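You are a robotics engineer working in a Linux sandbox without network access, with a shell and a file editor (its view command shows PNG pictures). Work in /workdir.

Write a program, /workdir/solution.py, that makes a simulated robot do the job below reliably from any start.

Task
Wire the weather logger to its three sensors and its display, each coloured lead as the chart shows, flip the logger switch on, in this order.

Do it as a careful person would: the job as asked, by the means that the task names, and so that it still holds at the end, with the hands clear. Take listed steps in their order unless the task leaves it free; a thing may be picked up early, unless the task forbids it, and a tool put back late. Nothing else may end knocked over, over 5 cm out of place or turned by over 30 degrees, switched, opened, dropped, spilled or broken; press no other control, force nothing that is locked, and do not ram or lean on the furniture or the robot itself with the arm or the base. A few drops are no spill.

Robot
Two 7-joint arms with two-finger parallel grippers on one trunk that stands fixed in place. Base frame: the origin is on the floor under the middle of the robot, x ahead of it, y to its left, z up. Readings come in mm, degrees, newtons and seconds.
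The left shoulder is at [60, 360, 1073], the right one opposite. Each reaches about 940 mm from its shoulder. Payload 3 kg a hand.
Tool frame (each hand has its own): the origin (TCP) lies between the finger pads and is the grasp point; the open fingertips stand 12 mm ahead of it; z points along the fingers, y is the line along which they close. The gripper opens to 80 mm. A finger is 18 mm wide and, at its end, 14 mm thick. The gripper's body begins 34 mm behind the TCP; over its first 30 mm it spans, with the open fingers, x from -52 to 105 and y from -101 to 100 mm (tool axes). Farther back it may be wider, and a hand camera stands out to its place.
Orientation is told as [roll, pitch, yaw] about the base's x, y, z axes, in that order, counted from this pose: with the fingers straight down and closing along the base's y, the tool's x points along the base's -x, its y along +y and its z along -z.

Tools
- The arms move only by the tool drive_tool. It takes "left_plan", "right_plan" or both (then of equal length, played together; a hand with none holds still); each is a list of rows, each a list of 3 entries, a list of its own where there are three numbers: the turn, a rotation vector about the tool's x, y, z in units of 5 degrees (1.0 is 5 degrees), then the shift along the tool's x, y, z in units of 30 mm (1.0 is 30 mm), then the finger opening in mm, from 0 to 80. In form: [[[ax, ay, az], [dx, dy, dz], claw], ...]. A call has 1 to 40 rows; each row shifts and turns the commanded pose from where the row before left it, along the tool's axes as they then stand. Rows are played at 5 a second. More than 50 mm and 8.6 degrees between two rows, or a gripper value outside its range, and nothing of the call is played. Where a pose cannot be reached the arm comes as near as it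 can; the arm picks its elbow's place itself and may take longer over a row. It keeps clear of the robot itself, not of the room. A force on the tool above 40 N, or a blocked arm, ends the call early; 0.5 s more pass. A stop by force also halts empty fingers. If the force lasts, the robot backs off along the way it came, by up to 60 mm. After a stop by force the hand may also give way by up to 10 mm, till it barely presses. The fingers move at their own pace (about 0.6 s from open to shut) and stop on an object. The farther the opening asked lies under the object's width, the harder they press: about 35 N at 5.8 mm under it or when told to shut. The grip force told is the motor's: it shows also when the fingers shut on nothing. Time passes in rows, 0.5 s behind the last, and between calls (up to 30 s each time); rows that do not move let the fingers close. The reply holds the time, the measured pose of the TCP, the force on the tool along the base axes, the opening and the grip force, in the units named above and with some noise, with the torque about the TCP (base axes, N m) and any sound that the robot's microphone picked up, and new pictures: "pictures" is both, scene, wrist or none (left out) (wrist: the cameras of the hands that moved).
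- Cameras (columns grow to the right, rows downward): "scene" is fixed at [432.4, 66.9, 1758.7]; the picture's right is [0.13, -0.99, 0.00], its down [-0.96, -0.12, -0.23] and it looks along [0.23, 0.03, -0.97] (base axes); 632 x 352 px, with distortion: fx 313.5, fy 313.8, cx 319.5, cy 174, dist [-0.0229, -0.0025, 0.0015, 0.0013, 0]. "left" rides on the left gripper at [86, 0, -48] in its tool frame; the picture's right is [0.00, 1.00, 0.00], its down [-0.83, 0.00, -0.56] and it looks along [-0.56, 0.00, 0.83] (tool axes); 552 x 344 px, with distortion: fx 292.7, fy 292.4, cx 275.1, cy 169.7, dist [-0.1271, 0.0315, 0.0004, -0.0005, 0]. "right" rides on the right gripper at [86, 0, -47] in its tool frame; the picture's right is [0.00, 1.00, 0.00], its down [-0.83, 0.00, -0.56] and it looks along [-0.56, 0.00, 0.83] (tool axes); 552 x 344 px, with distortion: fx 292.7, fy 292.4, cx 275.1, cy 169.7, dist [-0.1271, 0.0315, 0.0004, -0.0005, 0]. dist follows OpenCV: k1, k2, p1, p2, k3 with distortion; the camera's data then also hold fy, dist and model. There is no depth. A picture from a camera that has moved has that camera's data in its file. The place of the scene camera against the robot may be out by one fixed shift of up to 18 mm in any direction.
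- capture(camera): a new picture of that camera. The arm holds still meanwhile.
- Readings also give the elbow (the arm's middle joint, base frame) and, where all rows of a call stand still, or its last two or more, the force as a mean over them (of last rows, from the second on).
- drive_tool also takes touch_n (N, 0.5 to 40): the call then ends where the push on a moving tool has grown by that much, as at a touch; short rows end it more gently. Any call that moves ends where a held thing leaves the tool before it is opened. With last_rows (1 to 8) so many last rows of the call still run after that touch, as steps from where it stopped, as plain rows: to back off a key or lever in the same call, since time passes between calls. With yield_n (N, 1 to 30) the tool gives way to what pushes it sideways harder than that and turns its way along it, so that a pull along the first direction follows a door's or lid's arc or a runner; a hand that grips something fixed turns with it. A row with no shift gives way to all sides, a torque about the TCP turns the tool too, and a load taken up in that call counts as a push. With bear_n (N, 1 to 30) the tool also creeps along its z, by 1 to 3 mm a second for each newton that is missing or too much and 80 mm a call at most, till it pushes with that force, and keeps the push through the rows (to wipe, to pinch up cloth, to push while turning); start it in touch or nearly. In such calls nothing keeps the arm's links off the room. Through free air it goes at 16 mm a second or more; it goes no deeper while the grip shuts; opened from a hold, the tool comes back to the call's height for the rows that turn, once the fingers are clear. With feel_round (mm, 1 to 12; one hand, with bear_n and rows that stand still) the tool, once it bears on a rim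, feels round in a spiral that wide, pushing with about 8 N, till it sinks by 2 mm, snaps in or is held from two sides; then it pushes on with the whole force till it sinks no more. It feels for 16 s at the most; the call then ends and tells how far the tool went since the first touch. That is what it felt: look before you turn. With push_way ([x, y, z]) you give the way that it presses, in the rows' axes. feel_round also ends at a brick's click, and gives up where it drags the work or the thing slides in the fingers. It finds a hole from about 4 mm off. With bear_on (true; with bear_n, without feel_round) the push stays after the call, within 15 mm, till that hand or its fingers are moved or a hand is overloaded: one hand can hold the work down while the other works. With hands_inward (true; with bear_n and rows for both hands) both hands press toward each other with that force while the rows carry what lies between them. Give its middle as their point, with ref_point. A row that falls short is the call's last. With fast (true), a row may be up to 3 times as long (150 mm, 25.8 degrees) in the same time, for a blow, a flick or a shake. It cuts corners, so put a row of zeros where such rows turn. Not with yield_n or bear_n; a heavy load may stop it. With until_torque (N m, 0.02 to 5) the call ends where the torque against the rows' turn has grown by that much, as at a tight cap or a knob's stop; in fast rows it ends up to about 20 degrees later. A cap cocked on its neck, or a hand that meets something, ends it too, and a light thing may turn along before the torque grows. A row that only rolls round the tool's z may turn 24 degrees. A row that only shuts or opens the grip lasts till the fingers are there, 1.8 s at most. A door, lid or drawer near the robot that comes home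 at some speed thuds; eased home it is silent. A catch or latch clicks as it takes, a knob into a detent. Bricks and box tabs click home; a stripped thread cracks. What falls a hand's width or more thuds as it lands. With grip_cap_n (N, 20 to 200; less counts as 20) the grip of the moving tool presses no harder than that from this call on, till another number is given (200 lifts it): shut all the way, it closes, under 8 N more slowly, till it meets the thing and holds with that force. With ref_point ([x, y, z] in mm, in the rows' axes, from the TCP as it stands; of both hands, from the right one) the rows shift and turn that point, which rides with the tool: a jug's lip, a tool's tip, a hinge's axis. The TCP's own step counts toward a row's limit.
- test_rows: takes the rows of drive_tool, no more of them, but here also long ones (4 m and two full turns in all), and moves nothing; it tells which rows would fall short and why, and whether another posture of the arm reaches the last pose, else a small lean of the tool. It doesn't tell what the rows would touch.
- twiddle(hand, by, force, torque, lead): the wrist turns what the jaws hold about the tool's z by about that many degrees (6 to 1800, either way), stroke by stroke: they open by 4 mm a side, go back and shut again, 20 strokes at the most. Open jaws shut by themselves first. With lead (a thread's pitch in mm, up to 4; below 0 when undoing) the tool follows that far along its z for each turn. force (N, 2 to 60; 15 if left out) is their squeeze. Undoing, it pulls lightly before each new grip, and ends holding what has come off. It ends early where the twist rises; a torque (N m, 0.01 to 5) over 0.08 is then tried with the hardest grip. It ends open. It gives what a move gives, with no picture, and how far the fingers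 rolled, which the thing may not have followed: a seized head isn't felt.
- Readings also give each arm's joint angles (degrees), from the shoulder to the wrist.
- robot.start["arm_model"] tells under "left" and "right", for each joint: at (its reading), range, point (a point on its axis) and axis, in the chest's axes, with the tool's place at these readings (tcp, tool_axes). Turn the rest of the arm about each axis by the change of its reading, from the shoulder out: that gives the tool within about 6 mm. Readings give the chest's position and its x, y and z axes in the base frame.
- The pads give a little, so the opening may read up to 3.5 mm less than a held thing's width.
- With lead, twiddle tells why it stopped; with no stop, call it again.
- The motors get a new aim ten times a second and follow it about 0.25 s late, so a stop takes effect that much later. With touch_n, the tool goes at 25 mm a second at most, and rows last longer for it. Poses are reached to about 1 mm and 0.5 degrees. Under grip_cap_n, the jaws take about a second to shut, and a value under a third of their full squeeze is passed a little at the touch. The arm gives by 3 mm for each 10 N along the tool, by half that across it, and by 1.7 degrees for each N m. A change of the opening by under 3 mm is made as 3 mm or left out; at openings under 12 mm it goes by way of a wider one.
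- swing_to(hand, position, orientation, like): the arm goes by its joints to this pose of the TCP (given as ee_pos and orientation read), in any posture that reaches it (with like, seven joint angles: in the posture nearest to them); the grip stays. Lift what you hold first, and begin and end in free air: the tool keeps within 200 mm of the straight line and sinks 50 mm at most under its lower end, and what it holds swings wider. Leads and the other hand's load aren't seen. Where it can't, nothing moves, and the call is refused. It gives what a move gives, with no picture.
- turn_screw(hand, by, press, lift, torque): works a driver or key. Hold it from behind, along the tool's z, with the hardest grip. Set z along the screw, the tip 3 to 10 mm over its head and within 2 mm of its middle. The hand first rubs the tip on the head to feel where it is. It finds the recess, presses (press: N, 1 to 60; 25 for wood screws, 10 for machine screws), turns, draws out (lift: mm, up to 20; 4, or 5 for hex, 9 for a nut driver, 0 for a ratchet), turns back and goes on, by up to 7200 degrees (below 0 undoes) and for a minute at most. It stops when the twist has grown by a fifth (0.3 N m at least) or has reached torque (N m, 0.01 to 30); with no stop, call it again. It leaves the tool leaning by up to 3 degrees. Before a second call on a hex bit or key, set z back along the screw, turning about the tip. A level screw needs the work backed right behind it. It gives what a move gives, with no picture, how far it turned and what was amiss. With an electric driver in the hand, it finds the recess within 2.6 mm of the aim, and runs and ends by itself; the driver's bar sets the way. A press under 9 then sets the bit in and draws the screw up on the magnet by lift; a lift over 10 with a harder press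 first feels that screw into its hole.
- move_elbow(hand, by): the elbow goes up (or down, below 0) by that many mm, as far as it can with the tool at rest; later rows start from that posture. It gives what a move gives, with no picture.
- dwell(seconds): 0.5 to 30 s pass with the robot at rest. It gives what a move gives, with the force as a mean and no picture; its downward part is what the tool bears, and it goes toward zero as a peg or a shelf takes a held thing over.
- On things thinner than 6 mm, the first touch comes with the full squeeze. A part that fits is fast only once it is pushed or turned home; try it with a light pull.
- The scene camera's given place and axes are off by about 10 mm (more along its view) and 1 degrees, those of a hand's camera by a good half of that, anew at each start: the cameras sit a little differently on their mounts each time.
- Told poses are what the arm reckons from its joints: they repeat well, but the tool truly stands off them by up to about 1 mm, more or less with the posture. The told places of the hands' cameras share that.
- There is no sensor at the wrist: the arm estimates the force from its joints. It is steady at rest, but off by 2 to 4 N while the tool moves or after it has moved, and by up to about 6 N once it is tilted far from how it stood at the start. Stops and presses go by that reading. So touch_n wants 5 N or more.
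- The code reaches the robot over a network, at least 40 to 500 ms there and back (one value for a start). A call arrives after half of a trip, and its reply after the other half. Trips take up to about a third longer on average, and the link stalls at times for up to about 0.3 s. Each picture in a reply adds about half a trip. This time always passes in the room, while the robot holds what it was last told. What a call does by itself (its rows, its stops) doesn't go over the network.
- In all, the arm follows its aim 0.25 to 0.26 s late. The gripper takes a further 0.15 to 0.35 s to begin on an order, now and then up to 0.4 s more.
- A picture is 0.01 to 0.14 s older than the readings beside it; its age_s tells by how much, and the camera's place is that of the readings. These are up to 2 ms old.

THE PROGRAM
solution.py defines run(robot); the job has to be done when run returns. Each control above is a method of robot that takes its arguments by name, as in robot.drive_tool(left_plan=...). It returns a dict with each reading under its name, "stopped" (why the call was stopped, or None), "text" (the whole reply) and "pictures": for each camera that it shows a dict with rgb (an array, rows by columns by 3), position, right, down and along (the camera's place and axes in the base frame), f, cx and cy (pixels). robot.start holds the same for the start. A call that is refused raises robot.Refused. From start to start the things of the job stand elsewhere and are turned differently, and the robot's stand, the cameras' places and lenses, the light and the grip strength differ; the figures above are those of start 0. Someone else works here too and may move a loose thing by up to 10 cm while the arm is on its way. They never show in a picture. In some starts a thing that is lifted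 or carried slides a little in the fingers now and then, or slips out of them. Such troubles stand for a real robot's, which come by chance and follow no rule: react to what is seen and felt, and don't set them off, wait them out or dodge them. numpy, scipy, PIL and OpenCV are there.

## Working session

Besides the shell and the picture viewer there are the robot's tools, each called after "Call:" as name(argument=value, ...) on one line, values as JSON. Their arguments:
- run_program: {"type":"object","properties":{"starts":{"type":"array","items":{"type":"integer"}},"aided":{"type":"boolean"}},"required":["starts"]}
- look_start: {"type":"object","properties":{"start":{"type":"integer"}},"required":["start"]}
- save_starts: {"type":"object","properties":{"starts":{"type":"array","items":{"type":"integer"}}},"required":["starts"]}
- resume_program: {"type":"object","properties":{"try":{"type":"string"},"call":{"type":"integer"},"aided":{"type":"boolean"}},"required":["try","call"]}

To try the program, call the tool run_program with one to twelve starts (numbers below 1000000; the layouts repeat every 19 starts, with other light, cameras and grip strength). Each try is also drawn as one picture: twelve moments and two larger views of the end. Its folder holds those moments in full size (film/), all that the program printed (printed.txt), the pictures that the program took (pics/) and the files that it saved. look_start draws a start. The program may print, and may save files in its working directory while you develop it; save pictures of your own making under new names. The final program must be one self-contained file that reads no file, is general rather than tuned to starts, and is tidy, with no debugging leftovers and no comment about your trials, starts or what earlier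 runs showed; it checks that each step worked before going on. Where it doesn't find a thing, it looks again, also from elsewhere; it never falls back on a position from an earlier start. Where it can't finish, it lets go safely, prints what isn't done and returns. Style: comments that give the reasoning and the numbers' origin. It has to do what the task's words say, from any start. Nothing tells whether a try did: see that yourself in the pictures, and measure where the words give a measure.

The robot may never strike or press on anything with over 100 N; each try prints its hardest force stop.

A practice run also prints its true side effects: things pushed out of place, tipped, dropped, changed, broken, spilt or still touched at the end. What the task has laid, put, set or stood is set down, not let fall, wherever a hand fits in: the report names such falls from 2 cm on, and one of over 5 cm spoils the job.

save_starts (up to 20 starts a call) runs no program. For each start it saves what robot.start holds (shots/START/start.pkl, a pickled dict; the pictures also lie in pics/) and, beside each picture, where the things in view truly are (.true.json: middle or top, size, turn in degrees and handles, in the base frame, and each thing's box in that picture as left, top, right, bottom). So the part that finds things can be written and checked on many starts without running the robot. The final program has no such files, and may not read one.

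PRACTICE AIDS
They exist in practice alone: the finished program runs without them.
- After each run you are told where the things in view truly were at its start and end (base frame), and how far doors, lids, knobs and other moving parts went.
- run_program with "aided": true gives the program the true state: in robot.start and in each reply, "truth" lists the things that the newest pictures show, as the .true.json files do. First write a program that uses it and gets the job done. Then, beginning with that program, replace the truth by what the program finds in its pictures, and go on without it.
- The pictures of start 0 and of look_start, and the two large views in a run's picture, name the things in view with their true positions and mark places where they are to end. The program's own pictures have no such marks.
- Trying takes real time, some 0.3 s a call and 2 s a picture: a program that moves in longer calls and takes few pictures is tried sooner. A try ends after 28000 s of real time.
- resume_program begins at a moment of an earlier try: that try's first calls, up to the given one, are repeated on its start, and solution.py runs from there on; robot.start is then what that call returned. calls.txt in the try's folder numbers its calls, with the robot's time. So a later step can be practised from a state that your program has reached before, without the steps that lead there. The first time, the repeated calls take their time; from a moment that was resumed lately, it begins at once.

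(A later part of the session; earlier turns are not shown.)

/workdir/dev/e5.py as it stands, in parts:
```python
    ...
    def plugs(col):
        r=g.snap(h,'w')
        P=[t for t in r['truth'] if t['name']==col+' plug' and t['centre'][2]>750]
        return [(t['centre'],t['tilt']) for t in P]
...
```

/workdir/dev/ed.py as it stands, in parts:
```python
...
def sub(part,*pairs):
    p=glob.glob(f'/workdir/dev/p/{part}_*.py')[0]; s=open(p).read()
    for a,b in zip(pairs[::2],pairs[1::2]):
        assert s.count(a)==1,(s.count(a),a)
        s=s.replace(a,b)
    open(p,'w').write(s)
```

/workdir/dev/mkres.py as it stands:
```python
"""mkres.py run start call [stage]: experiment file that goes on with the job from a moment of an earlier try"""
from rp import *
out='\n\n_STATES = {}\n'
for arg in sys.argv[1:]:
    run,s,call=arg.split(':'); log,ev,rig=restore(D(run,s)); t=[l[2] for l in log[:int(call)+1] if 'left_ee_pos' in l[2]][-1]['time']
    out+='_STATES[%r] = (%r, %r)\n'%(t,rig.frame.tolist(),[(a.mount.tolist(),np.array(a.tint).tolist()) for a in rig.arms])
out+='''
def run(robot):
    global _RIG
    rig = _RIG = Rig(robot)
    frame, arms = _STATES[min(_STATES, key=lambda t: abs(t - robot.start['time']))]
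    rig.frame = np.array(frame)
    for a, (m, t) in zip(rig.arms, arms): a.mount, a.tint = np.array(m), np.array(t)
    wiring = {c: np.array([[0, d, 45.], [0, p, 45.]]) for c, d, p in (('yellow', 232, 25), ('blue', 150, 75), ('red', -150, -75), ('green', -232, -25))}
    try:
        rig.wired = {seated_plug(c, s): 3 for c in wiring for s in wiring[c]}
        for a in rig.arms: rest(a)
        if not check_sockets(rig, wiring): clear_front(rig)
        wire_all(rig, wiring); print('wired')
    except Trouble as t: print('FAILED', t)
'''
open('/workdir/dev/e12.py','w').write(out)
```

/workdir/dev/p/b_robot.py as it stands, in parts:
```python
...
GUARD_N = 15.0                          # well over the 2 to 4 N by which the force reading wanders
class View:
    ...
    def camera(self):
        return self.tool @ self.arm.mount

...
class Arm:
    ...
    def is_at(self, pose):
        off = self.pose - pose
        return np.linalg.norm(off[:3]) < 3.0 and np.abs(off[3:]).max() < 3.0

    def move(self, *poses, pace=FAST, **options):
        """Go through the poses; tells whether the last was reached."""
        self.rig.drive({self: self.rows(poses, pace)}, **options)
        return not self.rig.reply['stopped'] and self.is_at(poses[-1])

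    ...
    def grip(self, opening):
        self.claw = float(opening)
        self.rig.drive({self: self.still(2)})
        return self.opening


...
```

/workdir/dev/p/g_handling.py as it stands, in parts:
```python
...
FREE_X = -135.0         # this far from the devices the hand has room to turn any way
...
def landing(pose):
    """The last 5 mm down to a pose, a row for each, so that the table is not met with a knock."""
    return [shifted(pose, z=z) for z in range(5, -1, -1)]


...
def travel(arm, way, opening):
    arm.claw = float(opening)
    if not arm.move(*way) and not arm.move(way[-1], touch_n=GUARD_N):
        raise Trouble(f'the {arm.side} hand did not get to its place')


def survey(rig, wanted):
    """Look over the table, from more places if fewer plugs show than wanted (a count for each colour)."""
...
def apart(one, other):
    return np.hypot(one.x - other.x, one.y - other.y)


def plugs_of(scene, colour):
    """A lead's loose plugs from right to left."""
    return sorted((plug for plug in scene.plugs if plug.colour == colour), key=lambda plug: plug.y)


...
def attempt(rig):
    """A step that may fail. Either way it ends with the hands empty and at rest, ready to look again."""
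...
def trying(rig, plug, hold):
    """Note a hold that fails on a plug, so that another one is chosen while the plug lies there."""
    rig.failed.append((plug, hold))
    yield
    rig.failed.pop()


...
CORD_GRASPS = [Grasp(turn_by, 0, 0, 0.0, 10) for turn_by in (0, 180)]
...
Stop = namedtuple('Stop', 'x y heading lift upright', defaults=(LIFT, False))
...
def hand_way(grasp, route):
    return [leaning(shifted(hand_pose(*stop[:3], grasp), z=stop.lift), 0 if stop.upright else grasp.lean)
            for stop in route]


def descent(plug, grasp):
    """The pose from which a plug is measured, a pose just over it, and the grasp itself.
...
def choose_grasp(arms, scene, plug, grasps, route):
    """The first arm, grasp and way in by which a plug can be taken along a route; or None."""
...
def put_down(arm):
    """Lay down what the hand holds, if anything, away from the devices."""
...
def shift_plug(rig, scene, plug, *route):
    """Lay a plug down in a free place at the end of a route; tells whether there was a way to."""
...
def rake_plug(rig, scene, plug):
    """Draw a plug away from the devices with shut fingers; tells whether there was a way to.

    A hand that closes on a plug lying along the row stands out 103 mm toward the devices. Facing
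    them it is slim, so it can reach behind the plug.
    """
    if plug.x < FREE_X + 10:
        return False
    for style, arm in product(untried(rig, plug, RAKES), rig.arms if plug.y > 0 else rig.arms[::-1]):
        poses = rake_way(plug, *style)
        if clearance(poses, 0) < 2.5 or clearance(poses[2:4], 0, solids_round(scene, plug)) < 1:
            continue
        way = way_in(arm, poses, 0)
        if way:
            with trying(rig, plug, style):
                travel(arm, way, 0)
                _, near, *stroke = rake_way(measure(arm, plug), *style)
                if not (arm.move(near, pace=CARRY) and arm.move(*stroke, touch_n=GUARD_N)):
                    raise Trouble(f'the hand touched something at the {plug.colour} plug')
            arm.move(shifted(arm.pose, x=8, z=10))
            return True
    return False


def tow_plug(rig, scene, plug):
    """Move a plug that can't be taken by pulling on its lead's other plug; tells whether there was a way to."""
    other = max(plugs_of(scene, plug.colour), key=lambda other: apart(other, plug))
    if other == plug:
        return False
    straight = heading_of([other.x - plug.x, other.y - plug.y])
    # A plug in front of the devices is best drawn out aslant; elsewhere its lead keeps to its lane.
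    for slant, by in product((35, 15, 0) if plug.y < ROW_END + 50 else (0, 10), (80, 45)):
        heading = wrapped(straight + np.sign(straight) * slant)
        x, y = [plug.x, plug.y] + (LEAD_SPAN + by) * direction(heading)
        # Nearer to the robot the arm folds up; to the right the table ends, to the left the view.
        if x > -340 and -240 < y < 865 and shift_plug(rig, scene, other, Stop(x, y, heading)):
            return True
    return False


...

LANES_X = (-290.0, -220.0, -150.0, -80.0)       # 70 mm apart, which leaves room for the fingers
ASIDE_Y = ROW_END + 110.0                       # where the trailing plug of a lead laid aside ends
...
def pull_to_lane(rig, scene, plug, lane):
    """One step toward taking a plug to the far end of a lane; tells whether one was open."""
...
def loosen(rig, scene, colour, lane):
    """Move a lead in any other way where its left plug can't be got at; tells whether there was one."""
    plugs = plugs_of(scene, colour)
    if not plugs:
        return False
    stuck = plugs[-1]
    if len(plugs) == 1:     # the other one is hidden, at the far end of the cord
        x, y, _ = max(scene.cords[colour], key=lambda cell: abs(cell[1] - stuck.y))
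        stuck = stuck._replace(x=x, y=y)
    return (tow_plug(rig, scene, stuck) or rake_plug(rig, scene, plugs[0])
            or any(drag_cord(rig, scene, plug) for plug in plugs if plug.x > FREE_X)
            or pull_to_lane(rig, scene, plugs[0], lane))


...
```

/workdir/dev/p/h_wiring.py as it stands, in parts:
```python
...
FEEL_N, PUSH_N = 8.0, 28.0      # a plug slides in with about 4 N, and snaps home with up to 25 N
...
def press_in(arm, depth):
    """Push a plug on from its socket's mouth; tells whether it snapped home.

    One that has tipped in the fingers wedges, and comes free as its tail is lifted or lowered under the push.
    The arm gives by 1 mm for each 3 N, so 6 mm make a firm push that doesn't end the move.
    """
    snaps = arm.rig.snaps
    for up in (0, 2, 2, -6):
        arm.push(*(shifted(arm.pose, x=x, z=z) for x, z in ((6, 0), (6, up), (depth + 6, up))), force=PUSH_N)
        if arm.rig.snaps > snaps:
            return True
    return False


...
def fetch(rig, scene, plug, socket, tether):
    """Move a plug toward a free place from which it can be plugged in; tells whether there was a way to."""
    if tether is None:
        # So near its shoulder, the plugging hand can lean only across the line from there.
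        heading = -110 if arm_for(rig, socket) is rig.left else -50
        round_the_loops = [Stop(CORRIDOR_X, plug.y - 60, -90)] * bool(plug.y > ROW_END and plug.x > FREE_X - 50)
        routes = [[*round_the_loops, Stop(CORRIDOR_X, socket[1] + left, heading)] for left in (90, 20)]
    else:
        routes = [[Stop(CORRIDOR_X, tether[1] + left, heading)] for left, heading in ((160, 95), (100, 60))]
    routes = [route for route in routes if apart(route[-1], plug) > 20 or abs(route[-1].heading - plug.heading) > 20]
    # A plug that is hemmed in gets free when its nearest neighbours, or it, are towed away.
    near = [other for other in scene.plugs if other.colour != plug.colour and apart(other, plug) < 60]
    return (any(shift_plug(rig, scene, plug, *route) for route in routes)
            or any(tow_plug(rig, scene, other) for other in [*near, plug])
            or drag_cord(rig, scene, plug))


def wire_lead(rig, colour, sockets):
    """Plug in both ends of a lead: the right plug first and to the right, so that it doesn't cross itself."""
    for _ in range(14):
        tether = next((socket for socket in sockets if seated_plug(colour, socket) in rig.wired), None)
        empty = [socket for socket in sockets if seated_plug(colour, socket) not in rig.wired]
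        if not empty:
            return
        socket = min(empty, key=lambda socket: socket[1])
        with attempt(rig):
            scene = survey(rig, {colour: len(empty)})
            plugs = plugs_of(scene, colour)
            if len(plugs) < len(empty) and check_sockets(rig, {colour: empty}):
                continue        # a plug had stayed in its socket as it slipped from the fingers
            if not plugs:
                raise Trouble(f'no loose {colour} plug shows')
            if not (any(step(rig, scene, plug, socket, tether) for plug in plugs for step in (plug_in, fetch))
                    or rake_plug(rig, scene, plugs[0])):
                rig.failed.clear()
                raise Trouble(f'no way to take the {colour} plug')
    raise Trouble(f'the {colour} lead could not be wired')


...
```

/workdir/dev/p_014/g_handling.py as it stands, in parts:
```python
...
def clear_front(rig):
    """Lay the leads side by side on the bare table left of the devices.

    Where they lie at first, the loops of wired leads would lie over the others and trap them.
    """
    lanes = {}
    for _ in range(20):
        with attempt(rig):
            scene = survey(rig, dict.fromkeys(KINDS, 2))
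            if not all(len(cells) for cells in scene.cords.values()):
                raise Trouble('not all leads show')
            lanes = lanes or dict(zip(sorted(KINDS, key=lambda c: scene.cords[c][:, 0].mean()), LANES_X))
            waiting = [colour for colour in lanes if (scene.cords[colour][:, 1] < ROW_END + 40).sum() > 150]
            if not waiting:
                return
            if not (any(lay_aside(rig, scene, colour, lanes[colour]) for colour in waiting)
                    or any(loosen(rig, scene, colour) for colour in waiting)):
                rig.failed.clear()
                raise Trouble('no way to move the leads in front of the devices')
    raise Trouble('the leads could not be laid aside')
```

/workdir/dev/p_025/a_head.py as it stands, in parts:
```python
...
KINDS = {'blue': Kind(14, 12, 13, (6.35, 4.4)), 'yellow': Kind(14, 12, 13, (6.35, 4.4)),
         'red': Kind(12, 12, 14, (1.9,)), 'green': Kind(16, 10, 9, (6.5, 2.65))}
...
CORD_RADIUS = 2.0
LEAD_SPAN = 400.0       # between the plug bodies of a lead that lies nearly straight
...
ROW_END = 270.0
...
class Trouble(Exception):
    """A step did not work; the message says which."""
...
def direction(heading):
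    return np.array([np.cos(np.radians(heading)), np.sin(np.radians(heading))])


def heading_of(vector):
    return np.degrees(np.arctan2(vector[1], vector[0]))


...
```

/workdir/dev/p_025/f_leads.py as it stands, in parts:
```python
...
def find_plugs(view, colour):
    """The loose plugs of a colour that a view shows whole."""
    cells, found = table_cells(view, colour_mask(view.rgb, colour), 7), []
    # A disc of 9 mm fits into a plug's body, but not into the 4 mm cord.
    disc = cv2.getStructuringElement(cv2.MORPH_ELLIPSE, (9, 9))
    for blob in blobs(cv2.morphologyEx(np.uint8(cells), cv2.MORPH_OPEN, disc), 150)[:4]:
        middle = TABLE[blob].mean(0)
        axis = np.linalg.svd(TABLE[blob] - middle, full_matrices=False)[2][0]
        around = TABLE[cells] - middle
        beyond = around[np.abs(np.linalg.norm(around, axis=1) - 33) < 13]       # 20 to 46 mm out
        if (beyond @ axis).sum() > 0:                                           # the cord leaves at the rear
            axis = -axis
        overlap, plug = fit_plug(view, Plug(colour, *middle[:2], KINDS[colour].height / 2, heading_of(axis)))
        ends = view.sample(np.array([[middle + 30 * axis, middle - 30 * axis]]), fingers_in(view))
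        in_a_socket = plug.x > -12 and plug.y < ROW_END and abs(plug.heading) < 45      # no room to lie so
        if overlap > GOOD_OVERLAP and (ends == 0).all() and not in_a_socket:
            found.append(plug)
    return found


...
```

```bash
cd /workdir/dev && python3 - <<'E'
s=open('p/g_handling.py').read()
a=s.index('def tow_plug('); b=s.index('LANES_X = (')
new='''def draw_ends(scene, plug, hold, length):
    """Places to which a hold on a lead, with a length of cord to a plug, can go so that the plug follows."""
    straight = heading_of([hold.x - plug.x, hold.y - plug.y])
    twins = [other for other in scene.wired if other.colour == plug.colour]
    # A plug in front of the devices is best drawn out aslant; elsewhere its lead keeps to its lane.
    for slant, by in product((35, 15, 0, -12, -25) if plug.y < ROW_END + 50 else (0, 10), (80, 45)):
        heading = np.clip(straight + np.sign(straight) * slant, -180, 180)
        end = Stop(*[plug.x, plug.y] + (length + by) * direction(heading), heading)
        slack = all(apart(end, twin) < LEAD_SPAN - length - 40 for twin in twins)
        # Nearer to the robot the arm folds up; to the right the table ends, to the left the view.
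        if slack and -340 < end.x < -50 and -245 < end.y < 865:
            yield end


def tow_plug(rig, scene, plug):
    """Move a plug by pulling on its lead's other plug; tells whether there was a way to."""
    other = max(plugs_of(scene, plug.colour), key=lambda other: apart(other, plug))
    ends = draw_ends(scene, plug, other, LEAD_SPAN)
    return other != plug and any(shift_plug(rig, scene, other, end) for end in ends)


def along_cord(scene, plug):
    """Spots on the cord behind a plug, 15 mm apart and pointing toward it, each with its length of cord."""
    cells, spot = scene.cords[plug.colour][:, :2], plug
    for length in range(15, int(LEAD_SPAN) - 45, 15):
        near = cells[np.linalg.norm(cells - [spot.x, spot.y] + 15 * direction(spot.heading), axis=1) < 10]
        if len(near) < 10:
            return
        x, y = near.mean(0)
        spot = spot._replace(x=x, y=y, heading=heading_of([spot.x - x, spot.y - y]))
        if length >= 45:        # from here on the fingers are clear of the boot
            yield spot, length


def drag_cord(rig, scene, plug):
    """Move a plug by pulling on its cord; tells whether there was a way to."""
    ways = ((spot, end) for spot, length in along_cord(scene, plug) for end in draw_ends(scene, plug, spot, length))
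    for spot, end in ways:
        route = [Stop(spot.x, spot.y, spot.heading), end._replace(heading=spot.heading)]
        choice = choose_grasp(rig.arms if plug.y > 0 else rig.arms[::-1], scene, spot, CORD_GRASPS, route)
        if choice:
            arm, grasp, way = choice
            with trying(rig, spot, grasp):
                travel(arm, way, KINDS[plug.colour].width + grasp.slack)
                _, over, pose = descent(spot, grasp)
                arm.move(over, *landing(pose), touch_n=GUARD_N)
                if not (arm.is_at(pose) and 1 < arm.grip(0) < 2 * CORD_RADIUS + 1):
                    raise Trouble(f'the {plug.colour} cord is not between the fingers')
            arm.move(*hand_way(grasp, route), touch_n=GUARD_N)
            put_down(arm)
            return True
    return False


def free_plug(rig, scene, plug):
    """Draw away a plug that can't be taken, or a neighbour that hems it in; tells whether there was a way to."""
    near = [other for other in scene.plugs if other.colour != plug.colour and apart(other, plug) < 60]
    return (any(tow_plug(rig, scene, other) for other in [*near, plug])
            or any(drag_cord(rig, scene, other) for other in [plug, *near]))


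'''
open('p/g_handling.py','w').write(s[:a]+new+s[b:])
from ed import sub
sub('g','''    return (tow_plug(rig, scene, stuck) or rake_plug(rig, scene, plugs[0])
            or any(drag_cord(rig, scene, plug) for plug in plugs if plug.x > FREE_X)
            or pull_to_lane(rig, scene, plugs[0], lane))
''','''    return (free_plug(rig, scene, stuck) or rake_plug(rig, scene, plugs[0])
            or pull_to_lane(rig, scene, plugs[0], lane) or free_plug(rig, scene, plugs[0]))
''')
sub('h','''    # A plug that is hemmed in gets free when its nearest neighbours, or it, are towed away.
    near = [other for other in scene.plugs if other.colour != plug.colour and apart(other, plug) < 60]
    return (any(shift_plug(rig, scene, plug, *route) for route in routes)
            or any(tow_plug(rig, scene, other) for other in [*near, plug])
            or drag_cord(rig, scene, plug))
''','''    return (any(shift_plug(rig, scene, plug, *route) for route in routes)
            or free_plug(rig, scene, plug) or rake_plug(rig, scene, plug))
''',
'''            if not (any(step(rig, scene, plug, socket, tether) for plug in plugs for step in (plug_in, fetch))
                    or rake_plug(rig, scene, plugs[0])):
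''','''            if not any(step(rig, scene, plug, socket, tether) for plug in plugs for step in (plug_in, fetch)):
''',
'for _ in range(14):','for _ in range(20):',
'''    snaps = arm.rig.snaps
    for up in (0, 2, 2, -6):''','''    start, snaps = arm.pose, arm.rig.snaps
    for up in (0, 2, 2, -6):''',
'''            return True
    return False


def push_home''','''            return True
    arm.move(start, touch_n=PUSH_N)     # back in line with the socket, for the way out
    return False


def push_home''')
sub('f','''        in_a_socket = plug.x > -12 and plug.y < ROW_END and abs(plug.heading) < 45      # no room to lie so
''','''        # A plug up in a socket seems to lie behind the devices' fronts, where the table is out of sight.
        in_a_socket = plug.x > -12 and min(plug.y, view.camera[1, 3]) < ROW_END and abs(plug.heading) < 45
''')
E
cat > S.py <<'E'


# ======== dev: scramble the leads before the job, to get layouts that the generator does not give
_clear = clear_front
def clear_front(rig):
    rng = np.random.default_rng(int(rig.robot.start['pictures']['scene']['rgb'].sum())); done = 0
    for _ in range(3):
        with attempt(rig):
            scene = survey(rig, dict.fromkeys(KINDS, 2))
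            for _ in range(40):
                p = scene.plugs[rng.integers(len(scene.plugs))]; s = np.sign(p.heading)
                y = p.y + s * rng.uniform(0, 110); x = rng.uniform(-240, -115) if y < 330 else rng.uniform(-160, -40)
                if y > -240 and abs(x - p.x) > 30 and shift_plug(rig, scene, p, Stop(x, y, s * 90 + rng.uniform(-15, 15))): break
    print('scrambled at call', len(LOG.log))
    _clear(rig)
E
cd ..; awk 'length>120{print FILENAME": "FNR}' dev/p/*.py; cd dev; python3 mkres.py 26:179:132 26:174:639 26:182:462; cd ..; sh dev/mk.sh dev/e12.py
```

```text
(no output)
```

Call:
resume_program(try="026_start179", call=132, aided=true)

```text
start 179: the program ran to its end; ended at 1101 s after 432 calls; force stops 0; side effects: none; picture: runs/027_start179/film.png
truly, at the start (base frame, mm): blue lead middle [437.0, 57.0, 733.0]; blue plug middle [440.0, 261.0, 736.0], turned -1.0 degrees; blue plug middle [433.0, -146.0, 736.0], turned 179.0 degrees; red lead middle [524.0, 29.0, 733.0]; red plug middle [509.0, 232.0, 736.0], turned 4.0 degrees; red plug middle [538.0, -175.0, 736.0], turned -176.0 degrees; yellow lead middle [585.0, 9.0, 733.0]; yellow plug middle [566.0, 212.0, 736.0], turned 6.0 degrees; yellow plug middle [605.0, -193.0, 736.0], turned -173.0 degrees; green lead middle [589.0, 178.0, 733.0]; green plug middle [510.0, 361.0, 735.0], turned 33.0 degrees; green plug middle [629.0, -18.0, 735.0], turned -172.0 degrees; logger switch middle [677.0, -10.0, 815.0], slid to 0.0 (shut 0.0, open 22.0)
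truly, at the end (base frame, mm): blue lead middle [532.0, 147.0, 753.0]; blue plug middle [638.0, 182.0, 775.0], turned -90.0 degrees; blue plug middle [638.0, 107.0, 775.0], turned -90.0 degrees; red lead middle [534.0, -77.0, 752.0]; red plug middle [639.0, -43.0, 775.0], turned -90.0 degrees; red plug middle [639.0, -118.0, 775.0], turned -90.0 degrees; yellow lead middle [542.0, 156.0, 758.0]; yellow plug middle [638.0, 264.0, 775.0], turned -90.0 degrees; yellow plug middle [638.0, 57.0, 775.0], turned -90.0 degrees; green lead middle [542.0, -104.0, 758.0]; green plug middle [636.0, 7.0, 775.0], turned -90.0 degrees; green plug middle [637.0, -200.0, 775.0], turned -90.0 degrees; logger switch middle [677.0, -10.0, 815.0], slid to 0.0 (shut 0.0, open 22.0)
truly, parts that move: logger switch slides from 0 (shut) to 22 (open) mm: 0 at the start, 0 to 0 on the way, 0 at the end
wired
```

Call:
resume_program(try="026_start174", call=639, aided=true)

```text
start 174: the program ran to its end; ended at 1617 s after 152 calls; force stops 0; side effects: none; picture: runs/028_start174/film.png
truly, at the start (base frame, mm): blue lead middle [422.0, 26.0, 733.0]; blue plug middle [475.0, 222.0, 736.0], turned -15.0 degrees; blue plug middle [370.0, -171.0, 736.0], turned 165.0 degrees; red lead middle [503.0, 10.0, 733.0]; red plug middle [516.0, 213.0, 736.0], turned -4.0 degrees; red plug middle [489.0, -194.0, 736.0], turned 176.0 degrees; yellow lead middle [557.0, 79.0, 733.0]; yellow plug middle [555.0, 282.0, 736.0], turned 0.0 degrees; yellow plug middle [558.0, -125.0, 736.0], turned -180.0 degrees; green lead middle [598.0, 50.0, 733.0]; green plug middle [598.0, 252.0, 735.0], turned 0.0 degrees; green plug middle [598.0, -151.0, 735.0], turned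 180.0 degrees; logger switch middle [677.0, -10.0, 815.0], slid to 0.0 (shut 0.0, open 22.0)
truly, at the end (base frame, mm): blue lead middle [532.0, 146.0, 752.0]; blue plug middle [638.0, 182.0, 775.0], turned -90.0 degrees; blue plug middle [638.0, 107.0, 775.0], turned -90.0 degrees; red lead middle [535.0, -71.0, 751.0]; red plug middle [639.0, -43.0, 775.0], turned -90.0 degrees; red plug middle [639.0, -118.0, 775.0], turned -90.0 degrees; yellow lead middle [542.0, 154.0, 758.0]; yellow plug middle [638.0, 264.0, 775.0], turned -90.0 degrees; yellow plug middle [638.0, 57.0, 775.0], turned -90.0 degrees; green lead middle [543.0, -103.0, 756.0]; green plug middle [636.0, 7.0, 775.0], turned -90.0 degrees; green plug middle [637.0, -200.0, 775.0], turned -90.0 degrees; logger switch middle [677.0, -10.0, 815.0], slid to 0.0 (shut 0.0, open 22.0)
truly, parts that move: logger switch slides from 0 (shut) to 22 (open) mm: 0 at the start, 0 to 0 on the way, 0 at the end
wired
```

Call:
resume_program(try="026_start182", call=462, aided=true)

```text
start 182: the program ran to its end; ended at 1416 s after 148 calls; force stops 0; side effects: none; picture: runs/029_start182/film.png
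truly, at the start (base frame, mm): blue lead middle [450.0, 0.0, 733.0]; blue plug middle [437.0, 203.0, 736.0], turned 4.0 degrees; blue plug middle [463.0, -203.0, 736.0], turned -176.0 degrees; red lead middle [515.0, -4.0, 733.0]; red plug middle [493.0, 198.0, 736.0], turned 6.0 degrees; red plug middle [537.0, -207.0, 736.0], turned -174.0 degrees; yellow lead middle [633.0, 130.0, 736.0]; yellow plug middle [640.0, 334.0, 736.0], turned 0.0 degrees; yellow plug middle [635.0, -73.0, 736.0], turned -175.0 degrees; green lead middle [613.0, 33.0, 734.0]; green plug middle [601.0, 232.0, 735.0], turned 1.0 degrees; green plug middle [605.0, -167.0, 735.0], turned 171.0 degrees; logger switch middle [677.0, -10.0, 815.0], slid to 0.0 (shut 0.0, open 22.0)
truly, at the end (base frame, mm): blue lead middle [532.0, 146.0, 752.0]; blue plug middle [638.0, 182.0, 775.0], turned -90.0 degrees; blue plug middle [638.0, 107.0, 775.0], turned -90.0 degrees; red lead middle [533.0, -77.0, 752.0]; red plug middle [638.0, -43.0, 775.0], turned -90.0 degrees; red plug middle [639.0, -118.0, 775.0], turned -90.0 degrees; yellow lead middle [541.0, 159.0, 757.0]; yellow plug middle [638.0, 264.0, 775.0], turned -90.0 degrees; yellow plug middle [638.0, 57.0, 775.0], turned -90.0 degrees; green lead middle [543.0, -104.0, 758.0]; green plug middle [636.0, 7.0, 775.0], turned -90.0 degrees; green plug middle [636.0, -200.0, 775.0], turned -90.0 degrees; logger switch middle [677.0, -10.0, 815.0], slid to 0.0 (shut 0.0, open 22.0)
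truly, parts that move: logger switch slides from 0 (shut) to 22 (open) mm: 0 at the start, 0 to 0 on the way, 0 at the end
wired
```

```bash
cd /workdir && ls dev dev/p && cat dev/mk.sh && wc -l dev/p/*
```

```text
dev:
F.py
H.py
S.py
a.png
b.png
base.py
cal.py
cal2.py
calls.py
cam0r.npy
col.py
col2.py
e.py
e.sh
e1.py
e10.py
e11.py
e12.py
e2.py
e3.py
e4.py
e5.py
e6.py
e8.py
e9.py
ed.py
ev.py
fz.py
geo.py
held.py
ins.py
ins2.py
j6.npy
j6.py
k2.py
k3.py
kin.py
m0.png
m1.png
m2.png
m3.png
m4.png
meas.py
mk.sh
mkres.py
mont.py
p
p_011
p_014
p_019
p_025
pic.py
rp.py
sheet.py
short.py
show.py
slide.py
solution_025.py
sv.py
t1.py
t2.py
top.py
top2.py
tt.py
v1.py
v10.py
v11.py
v12.py
v13.py
v14.py
v15.py
v16.py
v2.py
v3.py
v4.py
v5.py
v6.py
v7.py
v8.py
v9.py

dev/p:
a_head.py
b_robot.py
c_colour.py
d_bench.py
e_space.py
f_leads.py
g_handling.py
h_wiring.py
i_main.py
#!/bin/sh
# mk.sh [experiment]: parts (+ experiment) + logging harness -> solution.py
cd /workdir; cat dev/p/*.py $1 dev/H.py > solution.py; python3 -m py_compile solution.py
   99 dev/p/a_head.py
  196 dev/p/b_robot.py
   32 dev/p/c_colour.py
  208 dev/p/d_bench.py
   48 dev/p/e_space.py
  120 dev/p/f_leads.py
  482 dev/p/g_handling.py
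  212 dev/p/h_wiring.py
   57 dev/p/i_main.py
 1454 total
```

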